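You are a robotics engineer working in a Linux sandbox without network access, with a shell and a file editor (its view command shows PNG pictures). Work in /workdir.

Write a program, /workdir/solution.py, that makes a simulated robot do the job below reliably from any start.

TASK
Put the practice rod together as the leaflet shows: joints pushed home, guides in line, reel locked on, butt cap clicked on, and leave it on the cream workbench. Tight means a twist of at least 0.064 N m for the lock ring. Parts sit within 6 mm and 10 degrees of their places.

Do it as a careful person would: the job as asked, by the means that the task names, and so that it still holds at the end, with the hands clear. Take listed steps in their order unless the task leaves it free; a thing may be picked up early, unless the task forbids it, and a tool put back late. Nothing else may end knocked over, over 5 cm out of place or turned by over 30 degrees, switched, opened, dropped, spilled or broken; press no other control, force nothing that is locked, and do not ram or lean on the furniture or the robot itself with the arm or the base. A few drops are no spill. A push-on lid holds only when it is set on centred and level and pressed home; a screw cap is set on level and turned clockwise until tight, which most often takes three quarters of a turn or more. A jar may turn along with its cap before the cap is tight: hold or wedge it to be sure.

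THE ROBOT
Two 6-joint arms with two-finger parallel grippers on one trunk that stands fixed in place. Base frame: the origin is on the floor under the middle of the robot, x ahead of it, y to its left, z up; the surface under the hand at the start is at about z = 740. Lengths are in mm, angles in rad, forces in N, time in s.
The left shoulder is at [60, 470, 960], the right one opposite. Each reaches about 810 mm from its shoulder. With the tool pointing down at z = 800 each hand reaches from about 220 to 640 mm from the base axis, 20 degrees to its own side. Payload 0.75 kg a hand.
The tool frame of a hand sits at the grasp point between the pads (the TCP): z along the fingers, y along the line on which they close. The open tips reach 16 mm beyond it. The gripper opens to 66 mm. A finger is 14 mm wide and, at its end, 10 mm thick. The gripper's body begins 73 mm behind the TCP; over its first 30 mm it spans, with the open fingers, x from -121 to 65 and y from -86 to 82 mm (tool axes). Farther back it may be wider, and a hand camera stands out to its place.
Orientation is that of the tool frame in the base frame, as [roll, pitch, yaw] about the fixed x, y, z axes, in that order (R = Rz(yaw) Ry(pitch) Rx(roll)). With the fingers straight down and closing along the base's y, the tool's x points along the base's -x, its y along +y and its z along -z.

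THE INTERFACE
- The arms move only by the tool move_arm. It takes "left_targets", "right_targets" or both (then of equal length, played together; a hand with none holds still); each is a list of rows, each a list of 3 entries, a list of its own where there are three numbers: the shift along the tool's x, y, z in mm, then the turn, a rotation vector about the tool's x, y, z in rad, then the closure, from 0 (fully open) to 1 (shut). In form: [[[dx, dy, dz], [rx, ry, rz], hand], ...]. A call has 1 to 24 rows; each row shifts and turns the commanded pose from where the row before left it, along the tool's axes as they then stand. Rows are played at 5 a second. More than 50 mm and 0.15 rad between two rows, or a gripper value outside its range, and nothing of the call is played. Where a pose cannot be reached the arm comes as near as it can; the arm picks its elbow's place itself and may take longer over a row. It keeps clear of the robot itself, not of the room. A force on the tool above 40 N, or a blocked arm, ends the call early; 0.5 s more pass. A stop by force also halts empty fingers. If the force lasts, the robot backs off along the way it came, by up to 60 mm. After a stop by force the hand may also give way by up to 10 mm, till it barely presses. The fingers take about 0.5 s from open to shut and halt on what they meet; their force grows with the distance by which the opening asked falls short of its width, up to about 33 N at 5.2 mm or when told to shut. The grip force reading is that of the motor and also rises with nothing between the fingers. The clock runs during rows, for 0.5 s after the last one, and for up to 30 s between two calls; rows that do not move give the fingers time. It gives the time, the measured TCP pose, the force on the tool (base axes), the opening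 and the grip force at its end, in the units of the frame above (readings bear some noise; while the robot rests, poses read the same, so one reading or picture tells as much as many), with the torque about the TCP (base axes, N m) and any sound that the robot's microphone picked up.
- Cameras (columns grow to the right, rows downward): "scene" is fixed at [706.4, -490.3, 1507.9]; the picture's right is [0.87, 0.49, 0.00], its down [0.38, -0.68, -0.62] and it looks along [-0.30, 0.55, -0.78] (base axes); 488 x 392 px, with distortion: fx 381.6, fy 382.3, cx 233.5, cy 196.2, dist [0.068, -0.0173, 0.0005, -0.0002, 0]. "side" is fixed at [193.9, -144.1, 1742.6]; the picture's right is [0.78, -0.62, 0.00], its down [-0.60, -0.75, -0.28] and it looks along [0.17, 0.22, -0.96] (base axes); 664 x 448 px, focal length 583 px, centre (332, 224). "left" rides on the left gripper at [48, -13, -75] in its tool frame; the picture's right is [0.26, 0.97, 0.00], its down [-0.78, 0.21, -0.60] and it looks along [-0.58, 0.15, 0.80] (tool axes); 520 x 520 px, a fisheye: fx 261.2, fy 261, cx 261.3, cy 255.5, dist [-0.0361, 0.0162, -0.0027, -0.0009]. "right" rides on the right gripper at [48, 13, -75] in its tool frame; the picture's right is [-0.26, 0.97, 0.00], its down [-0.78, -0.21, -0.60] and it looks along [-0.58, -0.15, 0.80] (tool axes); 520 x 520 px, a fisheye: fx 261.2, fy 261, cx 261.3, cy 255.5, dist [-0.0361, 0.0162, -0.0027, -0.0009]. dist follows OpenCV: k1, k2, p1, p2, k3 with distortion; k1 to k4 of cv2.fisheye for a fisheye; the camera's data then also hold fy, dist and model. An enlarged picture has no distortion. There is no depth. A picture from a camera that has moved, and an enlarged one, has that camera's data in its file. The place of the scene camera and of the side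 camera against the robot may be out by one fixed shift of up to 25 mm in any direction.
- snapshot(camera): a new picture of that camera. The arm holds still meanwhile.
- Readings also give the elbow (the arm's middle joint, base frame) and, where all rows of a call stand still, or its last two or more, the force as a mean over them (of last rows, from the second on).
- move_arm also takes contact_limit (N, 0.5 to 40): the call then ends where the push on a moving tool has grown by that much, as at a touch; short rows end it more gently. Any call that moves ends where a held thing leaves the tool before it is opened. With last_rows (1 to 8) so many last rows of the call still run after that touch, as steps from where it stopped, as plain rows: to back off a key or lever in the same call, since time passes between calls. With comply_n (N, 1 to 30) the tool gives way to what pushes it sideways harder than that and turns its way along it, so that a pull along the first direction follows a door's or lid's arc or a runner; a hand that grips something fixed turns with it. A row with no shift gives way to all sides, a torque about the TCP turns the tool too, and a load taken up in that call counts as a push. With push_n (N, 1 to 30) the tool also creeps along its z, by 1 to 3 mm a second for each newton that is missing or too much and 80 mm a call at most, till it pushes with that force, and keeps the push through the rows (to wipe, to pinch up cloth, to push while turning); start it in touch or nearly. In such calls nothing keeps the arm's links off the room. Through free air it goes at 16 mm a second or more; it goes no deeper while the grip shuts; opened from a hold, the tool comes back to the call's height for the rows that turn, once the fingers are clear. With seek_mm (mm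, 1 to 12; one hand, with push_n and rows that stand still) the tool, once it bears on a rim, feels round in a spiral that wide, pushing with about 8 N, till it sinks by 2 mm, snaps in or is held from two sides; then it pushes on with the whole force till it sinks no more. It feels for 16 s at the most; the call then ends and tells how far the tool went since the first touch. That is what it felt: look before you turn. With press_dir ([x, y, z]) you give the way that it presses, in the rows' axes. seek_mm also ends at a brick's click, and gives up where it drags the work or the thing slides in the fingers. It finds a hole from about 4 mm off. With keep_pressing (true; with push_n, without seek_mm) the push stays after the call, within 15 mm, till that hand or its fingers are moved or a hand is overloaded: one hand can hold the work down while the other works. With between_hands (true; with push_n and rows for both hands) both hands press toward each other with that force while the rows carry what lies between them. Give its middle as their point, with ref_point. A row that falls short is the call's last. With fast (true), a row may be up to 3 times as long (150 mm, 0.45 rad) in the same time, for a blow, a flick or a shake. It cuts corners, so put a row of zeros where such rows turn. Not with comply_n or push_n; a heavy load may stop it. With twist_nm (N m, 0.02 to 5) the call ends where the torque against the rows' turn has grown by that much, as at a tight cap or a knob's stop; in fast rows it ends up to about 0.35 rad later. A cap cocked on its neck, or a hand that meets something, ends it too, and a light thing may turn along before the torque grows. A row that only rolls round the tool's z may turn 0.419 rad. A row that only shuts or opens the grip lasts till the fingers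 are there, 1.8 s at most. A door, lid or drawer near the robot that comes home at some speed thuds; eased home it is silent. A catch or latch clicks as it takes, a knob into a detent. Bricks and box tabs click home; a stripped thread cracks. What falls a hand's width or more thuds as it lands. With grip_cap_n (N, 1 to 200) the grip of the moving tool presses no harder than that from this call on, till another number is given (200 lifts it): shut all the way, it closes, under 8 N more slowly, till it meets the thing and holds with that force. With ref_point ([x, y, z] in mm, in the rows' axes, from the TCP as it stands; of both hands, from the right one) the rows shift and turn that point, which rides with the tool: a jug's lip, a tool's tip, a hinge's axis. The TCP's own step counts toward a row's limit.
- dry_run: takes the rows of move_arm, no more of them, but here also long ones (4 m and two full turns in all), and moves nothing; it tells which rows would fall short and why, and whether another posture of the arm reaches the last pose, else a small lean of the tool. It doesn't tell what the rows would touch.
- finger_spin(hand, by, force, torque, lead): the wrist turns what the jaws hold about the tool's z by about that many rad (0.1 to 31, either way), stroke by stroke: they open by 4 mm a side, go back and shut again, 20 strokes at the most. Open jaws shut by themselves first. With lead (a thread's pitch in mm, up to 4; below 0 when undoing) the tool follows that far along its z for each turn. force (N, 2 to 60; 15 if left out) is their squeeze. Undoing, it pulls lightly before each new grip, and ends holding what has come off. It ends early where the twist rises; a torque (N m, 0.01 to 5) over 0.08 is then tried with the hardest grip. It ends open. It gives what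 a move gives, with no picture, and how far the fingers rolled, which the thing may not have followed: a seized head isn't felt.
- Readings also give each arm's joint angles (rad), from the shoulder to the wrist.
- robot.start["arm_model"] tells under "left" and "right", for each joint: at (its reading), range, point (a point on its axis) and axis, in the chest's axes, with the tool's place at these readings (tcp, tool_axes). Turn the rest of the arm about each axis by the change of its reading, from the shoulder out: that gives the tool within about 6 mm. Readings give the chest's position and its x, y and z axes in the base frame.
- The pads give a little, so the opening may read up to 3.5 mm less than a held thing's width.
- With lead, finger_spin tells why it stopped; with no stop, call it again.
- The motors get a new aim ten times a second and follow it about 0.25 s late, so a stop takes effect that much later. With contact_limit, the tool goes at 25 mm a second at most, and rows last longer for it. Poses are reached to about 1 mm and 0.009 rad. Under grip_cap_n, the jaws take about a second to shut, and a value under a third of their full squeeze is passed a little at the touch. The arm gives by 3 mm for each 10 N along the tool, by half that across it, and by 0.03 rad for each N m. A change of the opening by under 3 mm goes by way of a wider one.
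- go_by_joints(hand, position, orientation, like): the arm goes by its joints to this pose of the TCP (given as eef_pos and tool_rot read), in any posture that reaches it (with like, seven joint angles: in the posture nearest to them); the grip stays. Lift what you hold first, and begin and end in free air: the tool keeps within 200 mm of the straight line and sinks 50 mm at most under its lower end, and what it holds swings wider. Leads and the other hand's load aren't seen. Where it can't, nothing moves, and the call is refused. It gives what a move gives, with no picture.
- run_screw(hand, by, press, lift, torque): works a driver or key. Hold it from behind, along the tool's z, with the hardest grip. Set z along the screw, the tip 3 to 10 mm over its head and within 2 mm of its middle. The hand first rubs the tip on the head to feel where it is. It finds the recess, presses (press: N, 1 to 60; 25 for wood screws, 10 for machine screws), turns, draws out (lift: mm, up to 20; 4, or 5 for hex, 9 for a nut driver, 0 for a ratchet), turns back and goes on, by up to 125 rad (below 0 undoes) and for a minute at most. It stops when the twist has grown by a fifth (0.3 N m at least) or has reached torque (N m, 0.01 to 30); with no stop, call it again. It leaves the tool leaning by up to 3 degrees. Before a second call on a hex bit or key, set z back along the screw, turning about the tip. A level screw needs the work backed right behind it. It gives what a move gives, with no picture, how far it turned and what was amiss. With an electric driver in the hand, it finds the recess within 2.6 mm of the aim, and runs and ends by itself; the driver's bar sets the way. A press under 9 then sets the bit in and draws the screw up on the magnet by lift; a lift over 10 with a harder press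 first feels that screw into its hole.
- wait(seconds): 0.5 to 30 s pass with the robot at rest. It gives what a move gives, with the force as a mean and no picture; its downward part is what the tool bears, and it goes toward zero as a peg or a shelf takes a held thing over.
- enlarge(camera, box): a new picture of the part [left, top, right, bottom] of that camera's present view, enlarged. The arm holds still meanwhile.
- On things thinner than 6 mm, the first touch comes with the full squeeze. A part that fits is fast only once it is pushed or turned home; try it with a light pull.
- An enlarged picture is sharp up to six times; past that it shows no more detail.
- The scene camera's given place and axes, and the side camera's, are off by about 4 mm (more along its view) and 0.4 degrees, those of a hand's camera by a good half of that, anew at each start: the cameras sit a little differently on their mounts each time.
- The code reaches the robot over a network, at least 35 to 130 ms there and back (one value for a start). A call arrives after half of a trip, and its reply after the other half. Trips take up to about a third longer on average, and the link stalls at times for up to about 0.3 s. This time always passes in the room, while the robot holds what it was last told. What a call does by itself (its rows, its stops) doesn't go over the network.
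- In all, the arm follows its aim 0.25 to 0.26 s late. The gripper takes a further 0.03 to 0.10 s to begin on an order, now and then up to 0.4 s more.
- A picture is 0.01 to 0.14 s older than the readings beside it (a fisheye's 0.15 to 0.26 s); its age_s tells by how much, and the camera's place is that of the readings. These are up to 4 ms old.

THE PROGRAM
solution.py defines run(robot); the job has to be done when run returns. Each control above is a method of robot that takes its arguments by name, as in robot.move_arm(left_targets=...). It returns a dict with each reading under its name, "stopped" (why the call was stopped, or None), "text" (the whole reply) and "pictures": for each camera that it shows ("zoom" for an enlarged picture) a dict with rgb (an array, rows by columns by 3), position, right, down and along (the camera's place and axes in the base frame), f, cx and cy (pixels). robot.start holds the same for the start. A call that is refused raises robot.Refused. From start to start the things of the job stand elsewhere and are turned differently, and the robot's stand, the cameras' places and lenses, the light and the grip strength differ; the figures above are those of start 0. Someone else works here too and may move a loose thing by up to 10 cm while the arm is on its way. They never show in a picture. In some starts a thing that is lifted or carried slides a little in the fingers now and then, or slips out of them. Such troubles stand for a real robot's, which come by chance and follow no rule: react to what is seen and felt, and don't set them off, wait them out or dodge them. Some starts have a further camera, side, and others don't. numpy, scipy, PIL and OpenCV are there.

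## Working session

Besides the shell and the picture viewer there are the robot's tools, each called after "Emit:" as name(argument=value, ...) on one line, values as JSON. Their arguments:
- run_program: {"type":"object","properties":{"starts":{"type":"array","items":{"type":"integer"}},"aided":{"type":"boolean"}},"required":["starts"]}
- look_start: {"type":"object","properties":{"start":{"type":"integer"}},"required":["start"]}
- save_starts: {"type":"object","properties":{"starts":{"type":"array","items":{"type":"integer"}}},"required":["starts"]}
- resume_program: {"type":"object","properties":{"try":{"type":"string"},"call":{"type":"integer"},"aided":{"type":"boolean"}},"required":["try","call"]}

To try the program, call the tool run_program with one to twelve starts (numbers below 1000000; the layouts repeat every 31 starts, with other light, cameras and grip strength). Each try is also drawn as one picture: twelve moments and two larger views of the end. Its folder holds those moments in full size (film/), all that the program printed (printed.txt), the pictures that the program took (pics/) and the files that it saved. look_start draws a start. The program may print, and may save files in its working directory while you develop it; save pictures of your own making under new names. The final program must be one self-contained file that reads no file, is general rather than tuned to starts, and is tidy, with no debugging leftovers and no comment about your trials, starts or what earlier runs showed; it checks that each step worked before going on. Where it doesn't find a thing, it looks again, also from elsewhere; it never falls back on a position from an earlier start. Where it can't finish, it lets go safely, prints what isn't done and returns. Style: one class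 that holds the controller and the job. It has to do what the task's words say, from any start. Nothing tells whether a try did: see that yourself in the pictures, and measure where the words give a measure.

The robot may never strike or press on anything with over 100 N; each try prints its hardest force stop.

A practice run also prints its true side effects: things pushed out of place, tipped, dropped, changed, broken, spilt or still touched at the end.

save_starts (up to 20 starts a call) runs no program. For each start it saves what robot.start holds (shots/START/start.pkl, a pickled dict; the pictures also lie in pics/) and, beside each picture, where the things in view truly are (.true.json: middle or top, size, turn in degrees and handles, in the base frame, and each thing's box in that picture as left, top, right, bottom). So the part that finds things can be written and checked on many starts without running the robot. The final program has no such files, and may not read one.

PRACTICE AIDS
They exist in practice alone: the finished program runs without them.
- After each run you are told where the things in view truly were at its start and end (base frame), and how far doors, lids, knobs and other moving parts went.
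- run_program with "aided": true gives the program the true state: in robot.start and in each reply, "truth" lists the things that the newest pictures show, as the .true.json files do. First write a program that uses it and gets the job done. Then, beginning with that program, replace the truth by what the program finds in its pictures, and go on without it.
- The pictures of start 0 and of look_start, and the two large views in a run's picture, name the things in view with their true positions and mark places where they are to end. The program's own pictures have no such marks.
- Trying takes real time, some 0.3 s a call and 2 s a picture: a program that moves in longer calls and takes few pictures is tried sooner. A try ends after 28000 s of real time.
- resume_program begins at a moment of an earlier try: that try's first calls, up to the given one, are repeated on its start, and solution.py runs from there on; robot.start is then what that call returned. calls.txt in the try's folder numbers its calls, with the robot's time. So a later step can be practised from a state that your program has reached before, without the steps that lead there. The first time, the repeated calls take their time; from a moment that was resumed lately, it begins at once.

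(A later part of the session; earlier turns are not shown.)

```bash
cd /workdir; cat src/a_geom.py src/b_parts.py src/c_vis.py
```

```text
"""Puts the practice rod together with two arms, guided by the hand cameras."""
from types import SimpleNamespace as Bag

import cv2
import numpy as np
from scipy.optimize import least_squares
from scipy.spatial import ConvexHull
from scipy.spatial.distance import cdist
from scipy.spatial.transform import Rotation

X, Y, Z = np.eye(3)
DEG = np.pi / 180


# ---------------------------------------------------------------- geometry

def rot(v):
    return Rotation.from_rotvec(v).as_matrix()


def turn(axis, a):
    c, s, R = np.cos(a), np.sin(a), np.eye(3)
    i, k = (axis + 1) % 3, (axis + 2) % 3
    R[i, i], R[i, k], R[k, i], R[k, k] = c, -s, s, c
    return R


def rotvec(R):
    return Rotation.from_matrix(R).as_rotvec()


def norm(v):
    return np.linalg.norm(v, axis=-1)


def unit(v):
    v = np.asarray(v, float)
    return v / (norm(v)[..., None] + 1e-12)


def pose(R=np.eye(3), p=(0, 0, 0)):
    T = np.eye(4)
    T[:3, :3], T[:3, 3] = R, p
    return T


def shift(*p):
    return pose(p=np.ravel(p))


def spin(v, about=(0, 0, 0)):
    """The turn by rotation vector v about a point."""
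    R = rot(v)
    return pose(R, about - R @ about)


def inv(T):
    return pose(T[:3, :3].T, -T[:3, :3].T @ T[:3, 3])


def at(T, P):
    return np.asarray(P, float) @ T[:3, :3].T + T[:3, 3]


def axes_xz(x, z):
    """Axes with x as given and z as near to the given z as can be."""
    y = unit(np.cross(z, x))
    return np.column_stack([unit(x), y, np.cross(unit(x), y)])


def heading(a):
    return np.array([np.cos(a), np.sin(a), 0.0])


def wrap(a):
    return (a + np.pi) % (2 * np.pi) - np.pi


# --------------------------------------------------------------- the parts

# Ranges of log(R/G), log(B/G) and log(brightest channel).
COLOURS = {
    'red': ((0.85, 9), (-0.45, 0.6), (4.4, 9)),
    'yellow': ((-0.05, 0.38), (-9, -0.85), (4.3, 9)),
    'green': ((-9, -0.2), (-9, -0.2), (3.6, 9)),
    'blue': ((-9, -0.1), (0.33, 9), (3.8, 9)),
    'white': ((-0.1, 0.25), (-0.42, 0.1), (4.8, 9)),
    'brown': ((0.42, 1.0), (-0.62, 0.0), (3.3, 5.15)),
    'grey': ((-0.05, 0.3), (-0.4, 0.1), (3.7, 4.95)),
    'cork': ((0.2, 0.45), (-0.7, -0.33), (4.6, 9)),
    'teal': ((-9, -0.08), (-0.1, 0.33), (3.0, 9)),
    'black': ((-0.3, 0.45), (-0.5, 0.3), (0, 4.45)),
}


def lathe(parts, rims=(), T=np.eye(4)):
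    """A solid turned about x, from parts (s0, s1, r0, r1, colour) and rims (s, r) that show as lines."""
    return Bag(kind='lathe', parts=parts, rims=rims, T=T,
               s=np.ravel([p[:2] for p in parts]), r=np.ravel([p[2:4] for p in parts]))


def wire(points, gauge):
    return Bag(kind='wire', points=np.array(points, float), gauge=gauge)


def hull(corners, colour=None):
    corners = np.array(corners, float)
    h = ConvexHull(corners)
    edges = [(*corners[np.intersect1d(h.simplices[i], h.simplices[j])], h.equations[[i, j]])
             for i in range(len(h.simplices)) for j in h.neighbors[i]
             if i < j and h.equations[i, :3] @ h.equations[j, :3] < 0.9999]
    return Bag(kind='hull', planes=h.equations, edges=edges, corners=corners, colour=colour)


def box(xs, ys, zs, colour=None):
    return hull([(x, y, z) for x in xs for y in ys for z in zs], colour)


def placed(shape, T):
    """A copy of a shape, moved by T."""
    return [lathe(s.parts, s.rims, T @ s.T) if s.kind == 'lathe' else
            wire(at(T, s.points), s.gauge) if s.kind == 'wire' else hull(at(T, s.corners), s.colour) for s in shape]


def fingers(width):
    """Both fingers in the tool's frame."""
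    corners = [(5.4, -0.2, 16.4), (5, 2.6, 16.4), (32, 6.6, -56), (32, 7, -90), (32, 52, -90), (32, 50, -56), (24, 42, -42)]
    return [hull([(3.3 + k * x, side * (width / 2 + y), z) for x, y, z in corners for k in (-1, 1)], 'black')
            for side in (-1, 1)]


def finger_outline(width):
    """The fingers' edges that stand out against the room in the hand camera's picture."""
    corners = np.array([(-22.8, 5.6, -45), (-1.84, 0, 16.2), (8.44, 0, 16.2), (7.97, 2.4, 16.2), (13.5, 12.7, -10)])
    line = np.vstack([np.linspace(a, b, n, endpoint=False) for a, b, n in zip(corners, corners[1:], (20, 8, 1, 12))])
    return [wire((line + Y * width / 2) * [1, side, 1], 0) for side in (-1, 1)]


# A rod part's frame: origin at its thin end, x toward the butt, z toward the guides.
# Radii of spigot, blank (thin and thick end) and ferrule; places and height of the guides.
SECTIONS = {
    'red': Bag(spigot=1.0, blank=(1.3, 2.0), ferrule=3.65, guides=(60, 126), height=7.0),
    'yellow': Bag(spigot=1.85, blank=(1.9, 2.7), ferrule=4.2, guides=(60, 126), height=8.3),
    'green': Bag(spigot=2.4, blank=(2.5, 3.3), ferrule=4.7, guides=(100,), height=9.6),
    'blue': Bag(spigot=2.9, blank=(3.0, 3.75), ferrule=5.2, guides=(100,), height=13.5),
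    'white': Bag(spigot=3.45, blank=(3.5, 4.2), ferrule=5.8, guides=(100,), height=15.0),
}
SPIGOT, LENGTH, BUTT, DOT = 24.0, 200.0, 277.0, 1.22
PITCH = LENGTH - SPIGOT


def blank_radius(name, s):
    if name == 'butt':
        return 3.8 + 0.01 * (s - SPIGOT)
    k = SECTIONS[name]
    return float(np.interp(s, (SPIGOT, 150, 176.5), (*k.blank, k.ferrule)))


def section(name):
    k = SECTIONS[name]
    start = 13 if name == 'red' else SPIGOT
    parts = [(0, 1.3, k.spigot - 0.8, k.spigot, None), (1.3, start, k.spigot, k.spigot, None if name == 'red' else 'grey')]
    rims = [(0, k.spigot - 0.8), (start, k.spigot), (176.5, k.ferrule), (LENGTH, k.ferrule)]
    cuts = [start, *[g + d for g in k.guides for d in (-18.7, -7.5, 7.5, 17.5)], 150, 176.5]
    for i, (a, b) in enumerate(zip(cuts, cuts[1:])):
        wrapped = i % 2 and b < 150
        parts.append((a, b, *[blank_radius(name, s) + 0.2 * wrapped for s in (a, b)], name if wrapped else 'brown'))
    parts.append((176.5, LENGTH, k.ferrule, k.ferrule, name))
    shape, a = [lathe(parts, rims)], np.linspace(-np.pi, np.pi, 17)
    for g in k.guides:
        snake = k.height < 10
        r = (k.height - (0 if snake else 2.3)) / 2
        z = blank_radius(name, g) + k.height - r + r * np.cos(a)
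        shape.append(wire(np.column_stack([g + snake * 2.1 * a, HAND * r * np.sin(a), z]), 0.3 if snake else 0.7))
    return shape


def butt():
    cork = [(56, 7.4), (65, 8.9), (90, 11.1), (110, 12.2), (130, 12.4), (155, 11.7), (166, 11.8), (180, 12.7)]
    parts = [(0, 1.5, 2.9, 3.78, None), (1.5, 24, 3.78, 3.78, 'grey'), (24, 52, 3.8, 4.1, 'brown'), (52, 56, 5.45, 5.45, None),
             *[(a, b, ra, rb, 'cork') for (a, ra), (b, rb) in zip(cork, cork[1:])],
             (180, 185, 10.2, 10.2, None), (185, 246, 8, 8, 'brown'), (246, 266, 7.9, 7.9, None), (266, 276, 5.9, 5.9, None),
             (276, 277, 5.9, 4.7, None)]
    rims = [(0, 2.9), (24, 3.8), (52, 4.1), (56, 7.4), (180, 12.7), (185, 10.2), (246, 8), (266, 7.9), (277, 4.7)]
    return [lathe(parts, rims), box((180.4, 185), (-8.1, 8.1), (8.1, 11.9)), box((185.3, 189.1), (-8.3, 8.3), (4.3, 12))]


def reel():
    """Origin in the middle of the foot's sole, x along the foot, y toward the handle, z toward the spool."""
    drum = lathe([(-17, -11.6, 19.9, 19.9, None), (-11, 13, 30.35, 30.35, None), (13, 13.8, 27, 27, None), (13.8, 18.9, 30, 30, 'teal')],
                 [(-17, 19.9), (-11.05, 23.1), (-11, 30.35), (13, 30.35), (13.8, 30), (18.9, 30), (18.95, 24), (21.9, 6.1)],
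                 pose(axes_xz(Y, Z), HUB))
    foot = [(i * x, k * 5.8, z) for x, z in ((TOE, 0), (TOE, 1), (20, 2.6), (6.4, 3.8)) for i in (-1, 1) for k in (-1, 1)]
    return [drum, hull(foot, 'teal'), box((-6.4, 6.4), (-4.7, 4.7), (3.8, 12.9), 'teal')]


# Ring and cap have their origin in the mouth, with x toward the top.
HAND = 1
HUB, TOE = 42.7 * Z, 31.2
SEATED = shift(217.1, 0, 8.2)
THREAD, LOCKED, CAPPED, LEAD = 249.7, 243.7, 264.3, 1.5 / (2 * np.pi)
AROUND = np.array([(x, y, z) for x in (0, 18) for y in (-14, 14) for z in (-14, 14)])
SHAPES = {**{name: section(name) for name in SECTIONS}, 'butt': butt(), 'reel': reel(),
          'ring': [lathe([(0, 16, 14.2, 14.2, None)], [(0, 14.2), (4.7, 14.2), (16, 14.1), (16.05, 9.6)])],
          'cap': [lathe([(0, 9, 11, 13.5, 'black'), (9, 16, 13.5, 13.5, 'black'), (16, 20, 13.5, 11, 'black')], [(0, 11), (20, 11)])]}
ORDER = (*SECTIONS, 'butt')


# ------------------------------------------------------------------ vision

def project(view, P):
    """Pixels of points P (any leading shape) given in the frame that view.T stands in."""
    C = (P - view.T[:3, 3]) @ view.T[:3, :3]
    x, y, z, k = C[..., 0], C[..., 1], C[..., 2], view.dist
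    if view.model == 'fisheye':
        r = np.hypot(x, y) + 1e-9
        t = np.minimum(np.arctan2(r, z), 1.5)
        t2 = t * t
        s = t * (1 + t2 * (k[0] + t2 * (k[1] + t2 * (k[2] + t2 * k[3])))) / r
    else:
        s = 1 / np.maximum(z, 1.0)
        if k is not None:
            r2 = np.minimum((x * x + y * y) * s * s, 2.0)
            s = s * (1 + r2 * (k[0] + r2 * k[1]))
    return np.stack([x * s, y * s], -1) * view.f + view.c


def sight_lines(view, uv):
    """Directions in which the pixels uv look."""
    x = (np.asarray(uv, float) - view.c) / view.f
    d, k = norm(x)[..., None] + 1e-9, view.dist
    t = d.copy()
    for _ in range(6 if k is not None else 0):
        t = d / (1 + k[0] * t ** 2 + k[1] * t ** 4)
    if view.model != 'fisheye':
        t = np.arctan(t)
    return np.concatenate([x / d * np.sin(t), np.cos(t)], -1) @ view.T[:3, :3].T


def make_view(pic, T=None):
    if T is None:
        u, _, vt = np.linalg.svd(np.column_stack([pic['right'], pic['down'], pic['along']]))
        T = pose(u @ vt, pic['position'])
    return Bag(rgb=np.asarray(pic['rgb'], np.float32), T=T, model=pic.get('model'), dist=pic.get('dist'),
               f=np.array([pic['f'], pic.get('fy', pic['f'])]), c=np.array([pic['cx'], pic['cy']]), maps={})


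def in_view(view, uv, margin=3):
    h, w = view.rgb.shape[:2]
    ok = (uv.min(-1) > margin) & (uv[..., 0] < w - 1 - margin) & (uv[..., 1] < h - 1 - margin)
    return ok & (norm(uv - view.c) < 272 - margin) if view.model == 'fisheye' else ok


def sample(image, uv):
    uv = np.asarray(uv, np.float32)
    flat = uv.reshape(-1, uv.shape[-2], 2)
    return cv2.remap(image, flat, None, cv2.INTER_LINEAR).reshape(uv.shape[:-1] + image.shape[2:])


def layer(view, name, blur=0):
    """How much each pixel has a colour; under 'edge', the edges' strength and doubled direction."""
    if (name, blur) not in view.maps:
        if blur:
            out = cv2.GaussianBlur(layer(view, name), (0, 0), blur)
        elif name == 'edge':
            image = cv2.GaussianBlur(np.sqrt(view.rgb + 6), (0, 0), 0.7)
            gx, gy = (cv2.Sobel(image, -1, *d, scale=1 / 8) for d in ((1, 0), (0, 1)))
            xx, yy, xy = (gx * gx).sum(2), (gy * gy).sum(2), (gx * gy).sum(2)
            size = np.sqrt(xx + yy) + 1e-6
            out = np.dstack([xx - yy, 2 * xy]) / (size * (size + 0.6))[..., None]
        else:
            R, G, B = np.moveaxis(cv2.GaussianBlur(view.rgb, (0, 0), 0.6) + 6, 2, 0)
            out = np.ones_like(R)
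            features = np.log(R / G), np.log(B / G), np.log(np.maximum(np.maximum(R, G), B))
            for value, (low, high), soft in zip(features, COLOURS[name], (0.1, 0.12, 0.25)):
                out *= np.clip(np.minimum(value - low, high - value) / soft + 0.5, 0, 1)
        view.maps[name, blur] = out.astype(np.float32)
    return view.maps[name, blur]


def hides(solid, eye, P):
    """Whether a solid stands between the eye and each of the points P."""
    if solid.kind == 'wire':
        return np.zeros(len(P), bool)
    way = unit(eye - P)
    if solid.kind == 'hull':
        height = P @ solid.planes[:, :3].T + solid.planes[:, 3] + 0.05
        rate = way @ solid.planes[:, :3].T + 1e-9
        enter = np.where(rate < 0, -height / rate, 0).max(1)
        return np.maximum(enter, 0) < np.where(rate > 0, -height / rate, norm(eye - P)[:, None]).min(1)
    Q = at(inv(solid.T), P[:, None] + way[:, None] * np.geomspace(0.6, 80, 24)[:, None])
    return (np.hypot(Q[..., 1], Q[..., 2]) < np.interp(Q[..., 0], solid.s, solid.r, 0, 0) - 0.1).any(1)


def solid_marks(solid, eye, step):
    """Rows of (point, direction, weight) on a solid's edges, and of (point, colour) on its skin."""
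    edges, skin = [], []

    def along(a, b):
        n = max(1, int(round(norm(b - a) / step)))
        return a + np.outer((np.arange(n) + 0.5) / n, b - a)

    if solid.kind == 'wire':
        P, D = (solid.points[1:] + solid.points[:-1]) / 2, np.diff(solid.points, axis=0)
        return [(P + side * solid.gauge * unit(np.cross(D, eye - P)), D, 0.5) for side in (-1, 1)], []
    if solid.kind == 'hull':
        for a, b, planes in solid.edges:
            facing = (planes[:, :3] @ eye + planes[:, 3] > 0).sum()
            if facing:
                edges.append((along(a, b), b - a, 1.0 if facing == 1 else 0.3))
                skin.append((along(a, b) + 1.5 * unit(solid.corners.mean(0) - (a + b) / 2) + 2 * unit(eye - a), solid.colour))
        return edges, skin
    e = at(inv(solid.T), eye)
    out, facing = np.hypot(e[1], e[2]) + 1e-6, np.arctan2(e[2], e[1])

    def round_(s, r, a):
        return at(solid.T, np.stack(np.broadcast_arrays(s, r * np.cos(a), r * np.sin(a)), -1))

    def circle(s, r):
        a = np.linspace(0, 2 * np.pi, max(10, int(6.3 * r / step)), endpoint=False) + facing
        return round_(s, r, a), round_(s, r, a + 0.01) - round_(s, r, a - 0.01)

    before = None
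    for s0, s1, r0, r1, colour in solid.parts:
        touch = np.arccos(np.clip((r0 + (r1 - r0) / (s1 - s0) * (e[0] - s0)) / out, -1, 1))
        for side in (-1, 1):
            if 0 < touch < np.pi:
                a, b = (round_(s, r, facing + side * touch) for s, r in ((s0, r0), (s1, r1)))
                edges.append((along(a, b), b - a, 1.0))
                skin.append((along(*(round_(s, r + 0.2, facing + side * 0.5) for s, r in ((s0, r0), (s1, r1)))), colour))
            if before and before[:2] == (s0, r0) and abs(touch - before[2]) * r0 > 2 * step:
                a = facing + side * np.linspace(touch, before[2], int(abs(touch - before[2]) * r0 / step))
                edges.append((round_(s0, r0, a), round_(s0, r0, a + 0.01) - round_(s0, r0, a - 0.01), 1.0))
                inside = round_(s0, 0.85 * r0, a)
                skin.append((inside + 2 * r0 * unit(eye - inside), colour))
        before = s1, r1, touch
    for s, r in solid.rims:
        edges.append((*circle(s, r), 1.0))
    return edges, skin


def marks(view, shape, T, screens, step):
    """The edge and skin points of a shape at pose T that the view can see, in the shape's frame."""
    eye = at(inv(T), view.T[:3, 3])
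    edges, skin = [], []
    for solid in shape:
        e, k = solid_marks(solid, eye, step)
        edges += [np.column_stack([P, unit(D) * np.ones_like(P), np.full(len(P), w)]) for P, D, w in e]
        skin += [np.column_stack([P, np.full(len(P), list(COLOURS).index(c))]) for P, c in k if c]

    def visible(rows):
        P = rows[:, :3]
        seen = in_view(view, project(view, at(T, P)))
        for place, solids in ((T, shape), *screens):
            M = inv(place) @ T
            for solid in solids:
                seen &= ~hides(solid, at(M, eye), at(M, P))
        return rows[seen]

    edges = visible(np.vstack(edges))
    ends = project(view, at(T, [edges[:, :3], edges[:, :3] + step * edges[:, 3:6]]))
    edges[:, 6] *= np.clip(norm(ends[1] - ends[0]) / 3.5, 0.05, 1)
    return edges, visible(np.vstack(skin + [np.zeros((0, 4))]))


def edge_normals(view, edges, T):
    P = at(T, edges[:, :3])
    uv = project(view, P)
    t = unit(project(view, P + 0.1 * edges[:, 3:6] @ T[:3, :3].T) - uv)
    return uv, np.column_stack([-t[:, 1], t[:, 0]])


def likeness(view, edges, skin, T, poses, blur):
    """For each of many poses near T: how well the edges, and how well the colours, are met."""
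    def pixels(rows):
        return project(view, rows[:, :3] @ poses[:, :3, :3].transpose(0, 2, 1) + poses[:, None, :3, 3])

    if not len(edges):
        return np.zeros((2, len(poses)))
    n = edge_normals(view, edges, T)[1]
    doubled = np.column_stack([n[:, 0] ** 2 - n[:, 1] ** 2, 2 * n[:, 0] * n[:, 1]]) * edges[:, 6:]
    lines = (sample(layer(view, 'edge', blur), pixels(edges)) * doubled).sum((1, 2)) / edges[:, 6].sum()
    colour, total = np.zeros(len(poses)), 1e-9
    for k in np.unique(skin[:, 3]):
        rows = skin[skin[:, 3] == k]
        weight = np.sqrt(len(rows))
        colour += weight * sample(layer(view, list(COLOURS)[int(k)], blur), pixels(rows)).mean(1)
        total += weight
    return np.array([lines, colour / total])


def edge_offsets(view, uv, n, reach):
    """How far along n the nearest strong edge lies from each pixel, and how sure that is."""
    d = np.linspace(-1.5 * reach, 1.5 * reach, 25)
    line = uv[:, None] + n[:, None] * d[:, None]
    t = n[:, None, ::-1] * [1, -1]
    slope = sum(sample(view.rgb, line + k * t + 0.7 * n[:, None]) - sample(view.rgb, line + k * t - 0.7 * n[:, None])
                for k in (-1, 0, 1))
    size = norm(slope) / 3
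    peak = np.zeros_like(size, bool)
    peak[:, 1:-1] = (size[:, 1:-1] >= size[:, :-2]) & (size[:, 1:-1] > size[:, 2:])
    worth = peak * size / (size + 20) * np.exp(-0.5 * (d / reach) ** 2)
    i = np.clip(worth.argmax(1), 1, len(d) - 2)
    a, b, c = (size[np.arange(len(i)), i + k] for k in (-1, 0, 1))
    fine = np.clip((a - c) / (2 * np.minimum(a - 2 * b + c, -1e-6)), -1, 1)
    gain = np.clip(np.sqrt(90 / (sample(view.rgb, uv[None])[0].mean(1) + 8)), 1, 2)
    return d[i] + fine * (d[1] - d[0]), peak.any(1) * np.clip((gain * b - 6) / 14, 0, 1)


def nudger(frame, spread):
    """Makes motions from rows of six numbers, in units of `spread`: mm along, then degrees about, a frame's axes."""
    spread = np.array(spread, float) * [1, 1, 1, DEG, DEG, DEG]

    def motions(z):
        M = np.tile(np.eye(4), (len(z), 1, 1))
        M[:, :3, :3], M[:, :3, 3] = rot(z[:, 3:] * spread[3:]), z[:, :3] * spread[:3]
        return frame @ M @ inv(frame)

    return motions


def hunt(sightings, step):
    """A random search on blurred colours and edges.

    A sighting holds a view, a shape, its poses as a function of the numbers sought, and what may screen it.
    """
    z, root, dice = np.zeros(6), np.eye(6), np.random.default_rng(0)
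    for turn in range(12):
        trials = np.vstack([z, z + dice.standard_normal((800 if turn < 2 else 250, 6)) @ root.T])
        score = -0.002 * (trials ** 2).sum(1)
        if turn % 3 == 0:
            seen = [marks(view, shape, poses(z[None])[0], screens, 2 * step) for view, shape, poses, screens in sightings]
        for (view, _, poses, _), (edges, skin) in zip(sightings, seen):
            if len(edges):
                M = poses(trials)
                P = edges[::4, :3] @ M[:60, :3, :3].transpose(0, 2, 1) + M[:60, None, :3, 3]
                blur = int(2 ** np.clip(np.round(np.log2(0.3 * np.sqrt(project(view, P).var(0).mean()) + 1e-3)), 0, 4))
                lines, colour = likeness(view, edges, skin, M[0], M, blur)
                score += (np.sqrt(blur) * lines + colour) / len(sightings)
        best = trials[np.argsort(-score)[:20]]
        z = best.mean(0)
        root = np.linalg.cholesky(0.8 * np.cov(best.T) + 0.2 * root @ root.T + 1e-9 * np.eye(6))
    return z


def polish(sightings, z, step, slacks=(1.2, 1.0, 0.8, 0.6, 0.5, 0.4, 0.4)):
    """Least squares on the edges. Gives the numbers found and, for each sighting, how well it is met."""
    for turn, slack in enumerate(slacks):
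        H, g, results = np.eye(len(z)), -z, []
        nearby = [poses(z + np.vstack([0 * z, 1e-3 * H])) for _, _, poses, _ in sightings]
        if turn % 3 == 0:
            seen = [marks(view, shape, M[0], screens, step) for (view, shape, _, screens), M in zip(sightings, nearby)]
        for (view, *_), M, (edges, skin) in zip(sightings, nearby, seen):
            results.append(Bag(T=M[0], edges=0.0, colour=0.0, count=edges[:, 6].sum()))
            if not len(edges):
                continue
            uv, n = edge_normals(view, edges, M[0])
            scale = view.f[0] / norm(at(M[0], edges[:, :3]) - view.T[:3, 3]).mean()
            reach = slack * max(2.5, scale)
            d, sure = edge_offsets(view, uv, n, reach)
            J = ((project(view, edges[:, :3] @ M[1:, :3, :3].transpose(0, 2, 1) + M[1:, None, :3, 3]) - uv) * n).sum(2).T
            w = edges[:, 6] * sure / (1 + (d / (0.5 * reach)) ** 2) / max(0.7, 0.25 * scale) ** 2
            H, g = H + 1e6 * J.T @ (J * w[:, None]), g + 1e3 * J.T @ (w * d)
            results[-1].edges = (edges[:, 6] * sure * (abs(d) < 1.2 * reach)).sum() / results[-1].count
            if turn == len(slacks) - 1:
                results[-1].colour = likeness(view, edges, skin, M[0], M[:1], 1)[1, 0]
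        z = z + np.linalg.solve(H, g)
    return z, results


def fit(view, shape, T, frame, spread, screens=(), step=2.0):
    """Moves a shape from pose T, which is in doubt by `spread` in `frame`, till it lies on its image."""
    motions = nudger(frame, spread)
    sightings = [(view, shape, lambda z: motions(z) @ T, screens)]
    return polish(sightings, hunt(sightings, step), step)[1][0]


def find_dot(view, name, T, s, slide):
    """The slide and the roll that bring the dot at s of a rod part at T onto the dot in the picture, or None."""
    cuts = (25, 33, 43) if s < 100 else (166, 176.5, 190)
    blank = [lathe([(a, b, blank_radius(name, a), blank_radius(name, b), None) for a, b in zip(cuts, cuts[1:])])]
    aside = nudger(T @ shift(s, 0, 0), (0.01, 0.5, 0.5, 0.01, 0.5, 0.5))
    T = polish([(view, blank, lambda z: aside(z) @ T, ())], np.zeros(6), 0.5, (0.6, 0.4, 0.3, 0.25))[1][0].T
    eye, r, a = at(inv(T), view.T[:3, 3]), blank_radius(name, s), np.linspace(0, 2 * np.pi, 25)
    rolls = [roll for roll in np.arange(-30, 31, 2) * DEG if np.cos(roll - np.arctan2(-eye[1], eye[2])) > 0.3]
    if not rolls:
        return None
    trials = np.array([T @ shift(s + d, 0, 0) @ pose(turn(0, roll)) for roll in rolls for d in np.arange(-slide, slide, 0.4)])
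    rim = np.column_stack([DOT * np.cos(a), DOT * np.sin(a), np.full(len(a), r + 0.08)])
    P = np.vstack([rim[:-1:2] * [0.7, 0.7, 1], [(x, y, r) for x in (-1.6 * DOT, 1.6 * DOT) for y in (-0.5, 0, 0.5)]])
    uv = project(view, P @ trials[:, :3, :3].transpose(0, 2, 1) + trials[:, None, :3, 3])
    light = np.log(sample(view.rgb, uv)[..., 1] + 8)
    contrast = np.sort(light[:, :12])[:, :3].mean(1) - np.maximum(light[:, 12:15].mean(1), light[:, 15:].mean(1))
    contrast *= in_view(view, uv).all(1)
    M = trials[contrast.argmax()]
    around = nudger(M, (0.5, 0.01, 0.01, 8, 0.01, 0.01))
    found = polish([(view, [wire(rim, 0)], lambda z: around(z) @ M, ())], np.zeros(6), 1, (0.5, 0.4, 0.3, 0.25))[1][0]
    log('   dot', contrast.max(), found.edges, rotvec((inv(T) @ found.T)[:3, :3])[0] / DEG, (inv(T) @ found.T)[0, 3])
    d = gap(shift(s, 0, 0), inv(T) @ found.T)
    return d[[0, 3]] if contrast.max() > 0.2 and found.edges > 0.45 else None
```

```bash
cd /workdir; cat src/d_arm.py src/e_ctrl.py
```

```text
# ---------------------------------------------------------------- the arms

HANDS = ('left', 'right')
OTHER = {'left': 'right', 'right': 'left'}
SIDE = {'left': 1, 'right': -1}
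SHOULDER = {h: np.array([60, 470 * SIDE[h], 960.0]) for h in HANDS}
SENSE = {h: np.array([-SIDE[h], 1, 1, -SIDE[h], 1, -SIDE[h]]) for h in HANDS}
UPPER, FORE, WRIST, KINK = 305.85, 300.0, 199.75, 0.19595
LIMITS = np.array([(-3.05, 3.05), (-1.81, 1.22), (0.04, 3.10), (-3.05, 3.05), (-1.83, 2.19), (-3.05, 3.05)])
WEIGHT = np.array([3, 3, 2.5, 1, 1, 0.6])
PAD = np.array([3.3, 0, 5.0])


def links(hand, q):
    """Elbow, wrist and tool pose at the joint angles q."""
    base = turn(2, q[0])
    elbow = SHOULDER[hand] + UPPER * (base @ turn(1, q[1] + KINK))[:, 2]
    fore = base @ turn(1, q[1] + q[2] - np.pi / 2)
    wrist = elbow + FORE * fore[:, 0]
    R = fore @ turn(0, q[3]) @ turn(1, q[4]) @ turn(0, q[5]) @ turn(1, np.pi / 2)
    return elbow, wrist, pose(R, wrist + WRIST * R[:, 2])


def forward(hand, q):
    return links(hand, q)[2]


def leeway(q):
    """How far each joint is from its limits, and the wrist from lying straight."""
    return np.r_[np.minimum(q - LIMITS[:, 0], LIMITS[:, 1] - q), abs(q[4]) - 0.2]


def posture(hand, T, margin=0.0, bend=1):
    """The joint angles that put the tool at T, the wrist bent down (1) or up (-1); None if there are none."""
    w = T[:3, 3] - WRIST * T[:3, 2] - SHOULDER[hand]
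    d = norm(w)
    if not 60 < d < UPPER + FORE - 2 - 100 * margin:
        return None
    q0 = np.arctan2(w[1], w[0])
    q1 = np.arccos(w[2] / d) - np.arccos((UPPER ** 2 + d * d - FORE ** 2) / (2 * UPPER * d)) - KINK
    q2 = np.pi + KINK - np.arccos((UPPER ** 2 + FORE ** 2 - d * d) / (2 * UPPER * FORE))
    M = (turn(2, q0) @ turn(1, q1 + q2 - np.pi / 2)).T @ T[:3, :3]
    q3, q4 = np.arctan2(bend * M[1, 2], -bend * M[2, 2]), bend * np.arccos(np.clip(M[0, 2], -1, 1))
    N = (turn(0, q3) @ turn(1, q4)).T @ M
    q = np.array([q0, q1, q2, q3, q4, np.arctan2(N[1, 0], -N[2, 0])])
    return q if leeway(q).min() > margin else None


def gap(A, B):
    """Shift and turn that lead from pose A to pose B, in the outer frame's axes."""
    return np.r_[B[:3, 3] - A[:3, 3], rotvec(B[:3, :3] @ A[:3, :3].T)]


def between(A, B, t):
    d = t * gap(A, B)
    return pose(rot(d[3:]) @ A[:3, :3], A[:3, 3] + d[:3])


def grasp(part, s, way, facing, tilt=0.0, pad=PAD):
    """The tool pose that holds a rod part at s, reaching in along `way`.

    The hand's camera lies toward the butt (facing 1) or toward the tip (-1); the fingers
    lean that way by `tilt`.
    """
    R = axes_xz(facing * part[:3, 0], way) @ turn(1, tilt)
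    return pose(R, at(part, s * X) - R @ pad)


CORE = {'reel': HUB + 4 * Y, 'ring': 15 * X, 'cap': 16 * X}
GRIP = pose(axes_xz(-Z, -X), (PAD[2] + 15) * Z)


def grasp_from_above(name, part, yaw, lean):
    """The tool pose that holds the lying reel, or the standing ring or cap."""
    R = axes_xz(turn(2, yaw) @ -part[:3, 2] * [1, 1, 0], -Z) @ turn(1, lean)
    return pose(R, at(part, CORE[name]) - R @ (PAD * [name == 'reel', 0, 1]))


def grips(name):
    """The ways to pick a part up, the best first: each gives the tool's pose from the part's."""
    leans = (0, 5, -5, 10, -10, 15, -15, 20, -20, 25, -25, 30, -30)
    if name in ORDER:
        places = {'red': [(78, 0), (78, 15)], 'yellow': [(78, 22)], 'butt': [(68, 20)]}.get(name, [(58, 20)])
        return [lambda T, s=s, tilt=tilt, lean=lean: grasp(T, s, rot(T[:3, 0] * lean * DEG) @ -Z, -1, tilt * DEG)
                for most in (leans, (35, -35, 40, -40)) for s, tilt in places for lean in most]
    yaws = (0, 15, -15, 30, -30) if name == 'reel' else (0, 30, -30, 60, -60, 90, -90)
    return [lambda T, yaw=yaw, lean=lean: grasp_from_above(name, T, yaw * DEG, lean * DEG) for lean in leans for yaw in yaws]


def best_grip(hand, name, T):
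    """The first way to pick a part up at T that a hand can reach, or None."""
    return next((grip for grip in grips(name)
                 if all(posture(hand, shift(0, 0, up) @ grip(T), 0.06) is not None for up in (0, 90))), None)


def grip_roll(H):
    """From which side a hand holds a rod part: 0 with the guides turned away from it."""
    return np.arctan2(-H[2, 1], H[2, 2])


FINGER_BALLS = np.array([(3, side * y, z, r) for side in (-1, 1)
                         for y, z, r in ((2, 10, 7), (6, -3, 12), (12, -22, 18), (24, -48, 26))], float)
HAND_BALLS = np.array([(0, y, -88, 34 - abs(y) / 8) for y in (-62, -31, 0, 31, 62)] + [
    (50, -13, -80, 18), (-92, 0, -96, 33), (-50, 0, -105, 24), (0, 0, -125, 42), (0, 0, -162, 48)])
ALONG_ARM = np.linspace(0, 1, 7)[:, None]


def at4(T, B):
    """Balls (x, y, z, radius), moved by T."""
    B = np.reshape(B, (-1, 4))
    return np.column_stack([at(T, B[:, :3]), B[:, 3]])


def hand_balls(hand, width):
    """Balls that cover the fingers (the first eight) and the rest of a hand, in the tool's frame."""
    return np.vstack([FINGER_BALLS + np.sign(FINGER_BALLS) * [0, width / 2, 0, 0], HAND_BALLS * [1, SIDE[hand], 1, 1]])


def balls(hand, q, width, load=()):
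    """Balls that cover a hand, its arm, and what it holds."""
    elbow, wrist, T = links(hand, q)
    arm = np.vstack([np.r_[a, ra] + ALONG_ARM * np.r_[b - a, rb - ra]
                     for a, b, ra, rb in ((wrist, elbow, 48, 42), (elbow, SHOULDER[hand], 55, 60))])
    return at4(T, hand_balls(hand, width)), arm, at4(T, load)


def apart(a, b):
    """The least distance between two sets of balls."""
    if not len(a) or not len(b):
        return 1e3
    return (cdist(a[:, :3], b[:, :3]) - a[:, 3:] - b[:, 3]).min()


def room_clearance(B, room):
    """How far balls stay from the things on the bench, the robot's deck, the leaflet and the next benches."""
    x, y, z, r = B.T
    deck = np.hypot(np.maximum(x - 195, 0), np.maximum(z - 832, 0))
    leaflet = np.maximum((room.back - x + 0.45 * (z - 740)) * 0.91, z - 1010)
    beside = np.maximum(np.minimum(room.left - y, y - room.right), z - 1020)
    return (np.min([z - 780, deck, leaflet, beside, 850 - x], 0) - r).min()


BULK = {**{name: np.array([(s, 0, 0, 9) for s in np.linspace(0, LENGTH, 11)]) for name in SECTIONS},
        'butt': np.array([(s, 0, 0, 12) for s in np.linspace(0, BUTT, 16)]),
        'reel': np.array([(0, 3, 43, 34), (-22, 0, 2, 10), (22, 0, 2, 10), (0, 22, 43, 22)], float),
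        'ring': np.array([(8, 0, 0, 16.0)]), 'cap': np.array([(10, 0, 0, 15.0)])}


MOUNT = {'left': pose(rot([-0.5441, -0.4184, 1.2642]), [48, -13, -75.3]),
         'right': pose(rot([-0.4489, -0.582, 1.7593]), [48, 13, -75.3])}
DOWN = axes_xz(-X, -Z)
PARK = {h: pose(DOWN, [300, 380 * SIDE[h], 1020]) for h in HANDS}


class Setback(Exception):
    """A step did not work; it may be tried again."""


class RodBuilder:
    """The controller of both arms, and the job."""

    def __init__(self, robot):
        self.robot = robot
        self.joints, self.width = {}, {}
        self.note(robot.start)
        self.aim, self.plan = dict(self.joints), dict(self.joints)
        self.offset = {h: np.zeros(6) for h in HANDS}
        self.lag = {h: np.array([[-3, -24, -9, -3, -3, -3], [3, 10, 6, 3, 3, 3]]) * 1e-3 for h in HANDS}
        self.trend = {h: np.zeros(6) for h in HANDS}
        self.closure = {h: 0.0 for h in HANDS}
        self.mount = dict(MOUNT)
        self.lens = robot.start['pictures']
        self.room = Bag(back=590, left=620, right=-600)
        self.held = {h: None for h in HANDS}
        self.place = {}
        self.rod, self.fitted = ['red'], {}
        self.skew = np.eye(4)
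        self.twist = 0.0

    # ------------------------------------------------------------- moving

    def note(self, reply):
        self.reply = reply
        for h in HANDS:
            self.joints[h] = np.delete(reply[h + '_joint angles'], 2) * SENSE[h]
            self.width[h] = reply[h + '_width']

    def angles(self, hand):
        return self.joints[hand] + self.offset[hand]

    def tool(self, hand):
        return forward(hand, self.angles(hand))

    def planned(self, hand):
        return forward(hand, self.plan[hand])

    def reach(self, hand, T, bend=None):
        q = posture(hand, T, 0, bend or np.sign(self.plan[hand][4]))
        if q is None:
            raise Setback(f'the {hand} hand cannot reach {T[:3, 3].round()}')
        return q

    def path(self, hand, goal):
        """Joint angles on the way to given joint angles, or on the straight way to a pose."""
        if goal.ndim == 1:
            return np.linspace(self.plan[hand], goal, 25)
        way = [self.reach(hand, between(self.planned(hand), goal, t)) for t in np.linspace(0, 1, 25)[1:]]
        return np.array([self.plan[hand], *way])

    def rows(self, hand, way):
        """Rows that lead through the joint angles, each joint aimed ahead by what its friction holds it back."""
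        rows, (low, high) = [], self.lag[hand]
        for q in way:
            self.trend[hand] = np.clip(self.trend[hand] + (q - self.plan[hand]) / 0.0015, -1, 1)
            aim = q - self.offset[hand] + (high + low + self.trend[hand] * (high - low)) / 2
            d = gap(forward(hand, self.aim[hand]), forward(hand, aim))
            aim = self.aim[hand] + (aim - self.aim[hand]) / max(1, norm(d[:3]) / 47, norm(d[3:]) / 0.143)
            step = inv(forward(hand, self.aim[hand])) @ forward(hand, aim)
            rows.append([step[:3, 3].tolist(), rotvec(step[:3, :3]).tolist(), self.closure[hand]])
            self.aim[hand], self.plan[hand] = aim, q
        return rows

    def play(self, ways, rest=1, **options):
        """Leads the hands through joint angles, one set a row. Gives the reason of a stop, if any."""
        count = len(next(iter(ways.values()))) + rest
        ways = {h: np.vstack([way] + [way[-1]] * rest) for h, way in ways.items()}
        before = dict(self.joints)
        for i in range(0, count, 24):
            rows = {h + '_targets': self.rows(h, way[i:i + 24]) for h, way in ways.items()}
            self.note(self.robot.move_arm(**rows, **options))
            watch(self)
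            if self.reply['stopped'] or 'out of reach' in self.reply['text']:
                for h in ways:
                    self.aim[h], self.plan[h] = self.joints[h], self.angles(h)
                log('STOP', self.reply['stopped'] or 'fell short')
                return self.reply['stopped'] or 'fell short'
        for h in ways if not options else ():
            for k in np.flatnonzero((abs(self.joints[h] - before[h]) > 0.08) & (abs(self.trend[h]) == 1)):
                side = int(self.trend[h][k] > 0)
                self.lag[h][side, k] += 0.3 * np.clip(self.aim[h][k] - self.joints[h][k] - self.lag[h][side, k], -0.01, 0.01)

    def move(self, goals, step=22, swing=0.1, rest=1, **options):
        """Moves one or both hands; a row covers about `step` mm and `swing` rad at most."""
        ways = {h: self.path(h, goal) for h, goal in goals.items()}
        count = 2
        for h, way in ways.items():
            poses = [forward(h, q) for q in way]
            d = np.array([gap(a, b) for a, b in zip(poses, poses[1:])])
            count = max(count, 24 * norm(d[:, :3]).max() / step, 24 * norm(d[:, 3:]).max() / swing,
                        24 * abs(np.diff(way, axis=0)).max() / 0.2)
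        pace = np.ones(int(np.ceil(count))) if count < 6 else np.r_[0.3, 0.7, np.ones(int(count) - 1), 0.7, 0.3]
        t = 24 * np.cumsum(pace) / pace.sum()
        return self.play({h: np.column_stack([np.interp(t, range(25), c) for c in way.T]) for h, way in ways.items()},
                         rest, **options)

    def relax(self, *hands):
        """Takes the push out of the arms, where they stand."""
        for h in hands:
            self.plan[h], self.trend[h] = self.angles(h), np.zeros(6)
        self.play({h: [self.plan[h]] for h in hands})

    def grip(self, hand, width, rows=3, **options):
        """Opens or shuts the fingers while the arm stands."""
        self.closure[hand] = float(np.clip(1 - width / 66, 0, 1))
        self.play({hand: [self.plan[hand]]}, rows - 1, **options)

    # ----------------------------------------------------------- planning

    def load(self, hand):
        """Balls that cover what a hand holds, in the tool's frame."""
        part = self.held[hand]
        if not part:
            return ()
        if part.name not in self.rod:
            return at4(part.H, BULK[part.name])
        k = self.rod.index(part.name)
        B = [at4(shift(PITCH * (i - k), 0, 0), BULK[name]) for i, name in enumerate(self.rod)]
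        return at4(part.H, np.vstack(B + [at4(T, BULK[name]) for name, T in self.fitted.items()]))

    def clearance(self, hand, way):
        """For each of these joint angles: the room to the other arm, and to everything else."""
        other = OTHER[hand]
        still = np.vstack(balls(other, self.angles(other), self.width[other], self.load(other)))
        width, carried, room = max(self.width[hand], 66 * (1 - self.closure[hand])), self.load(hand), []
        for q in way:
            body, arm, load = balls(hand, q, width, carried)
            moving = np.vstack([body, arm[:-3], load])
            room.append((apart(moving, still), min(apart(load, arm), room_clearance(moving, self.room))))
        return np.array(room)

    def route(self, hand, end):
        """Joint angles by which an arm gets through free air to `end`, or None."""
        start = self.plan[hand]
        ends = self.clearance(hand, (start, end))
        if ends[1, 0] < 0:
            return None

        def free(stops):
            way = np.vstack([np.linspace(a, b, int(norm((b - a) * WEIGHT) / 0.1) + 6) for a, b in zip(stops, stops[1:])])
            need = np.minimum(*[c - 3 + 25 * norm((way - q) * WEIGHT)[:, None] for c, q in zip(ends, (start, end))])
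            return all((self.clearance(hand, way[k::6]) >= np.minimum(20, need[k::6])).all() for k in (3, 0, 5, 1, 4, 2))

        dice, routes = np.random.default_rng(2), [[start, end]]
        for k in range(600):
            shares = ([0.5], [0.1], [0.9], [0.15, 0.85])[k % 4]
            common = dice.standard_normal(6) * dice.uniform(0.3, 2) / WEIGHT
            vias = [start + t * (end - start) + common + dice.standard_normal(6) * 0.2 / WEIGHT for t in shares]
            vias = np.clip(vias, LIMITS[:, 0] + 0.1, LIMITS[:, 1] - 0.1)
            vias[:, 4] = np.maximum(abs(vias[:, 4]), 0.4) * np.sign(np.where(np.array(shares) < 0.5, start[4], end[4]))
            routes.append([start, *vias, end])
        routes.sort(key=lambda stops: norm(np.diff(stops, axis=0) * WEIGHT).sum())
        return next(filter(free, routes), None)

    def make_way(self, hand, needed):
        """Shifts a hand aside, by as little as frees the room that the balls `needed` take."""
        ways = unit([(x, y * SIDE[hand], z) for x in (0, -1) for y in (1, 0) for z in (0, 1)][:-2] + [Z - X])
        for d in [far * way for far in (50, 100, 160, 230, 320) for way in ways]:
            q = posture(hand, shift(d) @ self.planned(hand), 0.08, np.sign(self.plan[hand][4]))
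            if (q is not None and apart(np.vstack(balls(hand, q, self.width[hand], self.load(hand))), needed) > 40
                    and self.clearance(hand, [q]).min() > 15):
                return self.travel(hand, q, False)
        self.travel(hand, self.reach(hand, PARK[hand], 1), False)

    def travel(self, hand, goal, yielding=True):
        """Takes a hand through free air to a pose or to joint angles; the other arm makes way if it has to."""
        end = goal if goal.ndim == 1 else self.reach(hand, goal)
        if yielding and self.clearance(hand, [end])[0, 0] < 30:
            log('making way for', hand)
            self.make_way(OTHER[hand], np.vstack(balls(hand, end, 66, self.load(hand))))
        route = self.route(hand, end)
        if route is None and yielding:
            log('making way (park) for', hand)
            self.make_way(OTHER[hand], np.vstack([np.vstack(balls(hand, q, 66, self.load(hand)))
                                                  for q in np.linspace(self.plan[hand], end, 8)]))
            route = self.route(hand, end)
        if route is None:
            raise Setback(f'there is no free way for the {hand} hand {self.clearance(hand, (self.plan[hand], end))}')
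        log('travel', hand, len(route), self.clearance(hand, [route[0], end]).ravel().round())
        for a, b in zip(route, route[1:]):
            if a[4] * b[4] < 0:
                before, after = (a + (b - a) * np.clip((abs(a[4]) + d) / abs(b[4] - a[4]), 0, 1) for d in (-0.35, 0.35))
                self.swing(hand, before)
                self.bend_wrist(hand, after)
            self.swing(hand, b)

    def swing(self, hand, q):
        if self.move({hand: q}, step=30, swing=0.08 if len(self.load(hand)) > 15 else 0.12):
            raise Setback(f'the {hand} hand was stopped on its way')

    def bend_wrist(self, hand, q):
        """Takes the wrist through its straight posture, which rows of poses cannot do."""
        aim = q - self.offset[hand]
        T = forward(hand, aim)
        self.note(self.robot.go_by_joints(hand=hand, position=T[:3, 3].tolist(), like=np.insert(aim * SENSE[hand], 2, 0).tolist(),
                                          orientation=Rotation.from_matrix(T[:3, :3]).as_euler('xyz').tolist()))
        self.aim[hand], self.plan[hand] = aim, q
        log('bent', hand, (self.angles(hand) - q) * 1e3, self.reply['stopped'])
        if abs(self.angles(hand) - q).max() > 0.15:
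            self.aim[hand], self.plan[hand] = self.joints[hand], self.angles(hand)
            raise Setback(f'the {hand} wrist did not come round')

    def stage(self, scene, centre, toward, bend, inward=None):
        """Finds where in the air two hands best work together.

        `scene(u)` gives each hand's poses in the rod's frame, and a cost, for a free number u. The point
        `centre` of the rod comes near the middle of the bench, and its butt end points about along `toward`.
        The hand `inward` keeps its wrist bent toward the robot.
        """
        loads = {h: self.load(h) for h in HANDS}

        def rod_pose(z):
            R = axes_xz(toward, -X) @ rot([0, 0.2 * z[3], 0.2 * z[4]]) @ turn(0, z[5] * 2)
            return pose(R, [410, 0, 980] + z[:3] * [50, 70, 60]) @ shift(-centre, 0, 0)

        def cost(z):
            W, (poses, total) = rod_pose(z), scene(z[6])
            ways = {h: [posture(h, W @ T, 0.06, bend[h]) for T in poses[h]] for h in poses}
            if any(q is None for way in ways.values() for q in way) or max(np.ptp(w, axis=0).max() for w in ways.values()) > 1.5:
                return 1e6 + z @ z
            for h, way in ways.items():
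                edge = np.min([leeway(q) for q in way], 0) - [0, 0, 0.3, 0, -0.15, 0, 0.1]
                total += 30 * (h == inward and way[0][3] * way[0][4] * SIDE[h] > 0)
                total += 60 * (np.maximum(0.35 - edge, 0) ** 2).sum()
                total += max(0.2, len(loads[h]) / 60) * norm((way[0] - self.plan[h]) * WEIGHT)
                total += len(loads[h]) / 8 * (np.cross(W[:3, 0], Z) @ (W @ poses[h][0])[:3, 1]) ** 2
            for k in (0, -1):
                (body_a, arm_a, load_a), (body_b, arm_b, load_b) = (balls(h, ways[h][k], 20, loads[h]) for h in poses)
                bodies = np.vstack([body_a, body_b, load_a, load_b])
                room = [room_clearance(np.vstack([bodies, arm_a[:-3], arm_b[:-3]]), self.room), apart(arm_a, arm_b),
                        apart(arm_a[1:], np.vstack([body_b, load_a, load_b])),
                        apart(arm_b[1:], np.vstack([body_a, load_a, load_b]))]
                total += (np.maximum(40 - np.array(room), 0) ** 2).sum() / 150
            return total + 0.25 * z[:5] @ z[:5]

        dice = np.random.default_rng(3)
        tried = [(cost(z), z) for z in dice.standard_normal((500, 7))]
        for size in (0.4, 0.3, 0.2, 0.12, 0.08):
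            tried = sorted(tried, key=lambda t: t[0])[:5]
            tried += [(cost(z), z) for _, near in tried for z in near + size * dice.standard_normal((14, 7))]
        best, z = min(tried, key=lambda t: t[0])
        log('stage', best, z, *[posture(h, rod_pose(z) @ p[0], 0, bend[h]) for h, p in scene(z[6])[0].items()])
        if best > 60:
            raise Setback('there is no room for both hands')
        return rod_pose(z), z[6]

    # ------------------------------------------------------------- seeing

    def eye(self, hand):
        return self.tool(hand) @ self.mount[hand]

    def look(self, hand, points=None):
        """A picture from a hand's camera: the whole of it, or the part about some points."""
        if points is not None:
            uv = project(make_view(self.lens[hand], self.eye(hand)), np.array(points))
            half = max(44, np.ptp(uv, axis=0).max() / 2 + 12)
            if half < 130:
                u, v = np.clip((uv.min(0) + uv.max(0)) / 2, half, 520 - half)
                box = [float(x) for x in (u - half, v - half, u + half, v + half)]
                return make_view(self.robot.enlarge(camera=hand, box=box)['pictures']['zoom'], self.eye(hand))
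        return make_view(self.robot.snapshot(camera=hand)['pictures'][hand], self.eye(hand))

    def screens(self):
        return [(self.tool(h), fingers(self.width[h])) for h in HANDS]

    def find_mount(self, hand):
        """Learns how the camera sits on the hand from where it sees the fingers."""
        view = self.look(hand)
        view.T = MOUNT[hand]
        seen = fit(view, finger_outline(self.width[hand]), np.eye(4), shift(view.T[:3, 3]), (2.8, 2.2, 3.2, 0.2, 0.2, 0.2))
        self.mount[hand] = inv(seen.T) @ MOUNT[hand]
        return seen.edges > 0.75

    def sight_poses(self, hand, target, count):
        """Postures that show a target and together tell the most about the joints' zero errors."""
        dice, choices, screen = np.random.default_rng(1), [], fingers(40)
        while len(choices) < 80:
            R = turn(1, dice.uniform(-1.5, 0.4)) @ turn(0, dice.uniform(-0.5, 0.5)) @ DOWN @ turn(2, dice.uniform(-2, 2))
            T = pose(R, dice.uniform((260, -170, 900), (480, 170, 1040)) + Y * max(0, SIDE[hand]) * 160)
            view, q = Bag(**{**vars(make_view({**self.lens[hand], 'rgb': 0})), 'T': T @ self.mount[hand]}), posture(hand, T, 0.15)
            if (q is not None and abs(q[3]) < 2.2 and unit(view.T[:3, 3] - target)[2] > 0.45
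                    and norm(project(view, target) - view.c) < 160 and self.clearance(hand, [q]).min() > 25
                    and not any(hides(f, self.mount[hand][:3, 3], at(inv(T), [target]))[0] for f in screen)):
                choices.append(q)
        known, chosen = np.eye(6) * 1e-2, []
        gains = [np.column_stack([gap(forward(hand, q), forward(hand, q + d)) * [1, 1, 1, 200, 200, 200]
                                  for d in np.eye(6) * 1e-3]) for q in choices]
        for _ in range(count):
            i = max(range(len(choices)), key=lambda i: np.linalg.slogdet(known + gains[i].T @ gains[i])[1])
            known += gains[i].T @ gains[i]
            gains.pop(i)
            chosen.append(choices.pop(i))
        return sorted(chosen, key=lambda q: q[5])

    def find_offsets(self, shape, T, views=6):
        """Learns the joints' zero errors by looking at one standing thing from many postures."""
        seen = []
        corners = [(x, y, 0) for x in (-110, 110) for y in (-85, 85)]
        for hand in HANDS:
            for q in self.sight_poses(hand, T[:3, 3], views):
                self.travel(hand, q)
                view = self.look(hand, at(T, corners))
                found = fit(view, shape, T, view.T, (8, 8, 8, 3, 3, 3), self.screens(), step=4)
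                found = fit(view, shape, found.T, found.T, (4, 4, 4, 3, 3, 3), self.screens(), step=4)
                log('cal', hand, q, found.edges, found.colour, gap(T, found.T) * S6, view=view, shape=shape, T=found.T)
                if found.edges > 0.5:
                    seen.append((hand, self.joints[hand], inv(self.tool(hand)) @ found.T))
            self.travel(hand, self.reach(hand, PARK[hand], 1))
        dump('cal', (seen, T))

        def misfit(x):
            place = pose(turn(2, x[14]) @ T[:3, :3], T[:3, 3] + [x[12], x[13], 0])
            errors = [gap(forward(h, q + x[6 * HANDS.index(h):][:6]), place @ inv(M)) / [1.5, 1.5, 1.5, .007, .007, .007]
                      for h, q, M in seen]
            return np.concatenate(errors + [x[:12] / np.tile([0.015, 0.015, 0.015, 0.04, 0.04, 0.04], 2)])

        best = least_squares(misfit, np.zeros(15), loss='soft_l1', f_scale=2, x_scale='jac')
        log('offsets', best.x[:12] / DEG, best.x[12:] / [1, 1, DEG], 'rms', best.fun[:-12].std())
        self.offset = {'left': best.x[:6], 'right': best.x[6:12]}
        self.plan = {h: self.plan[h] + self.offset[h] for h in HANDS}
        return pose(turn(2, best.x[14]) @ T[:3, :3], T[:3, 3] + [*best.x[12:14], 0])
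```

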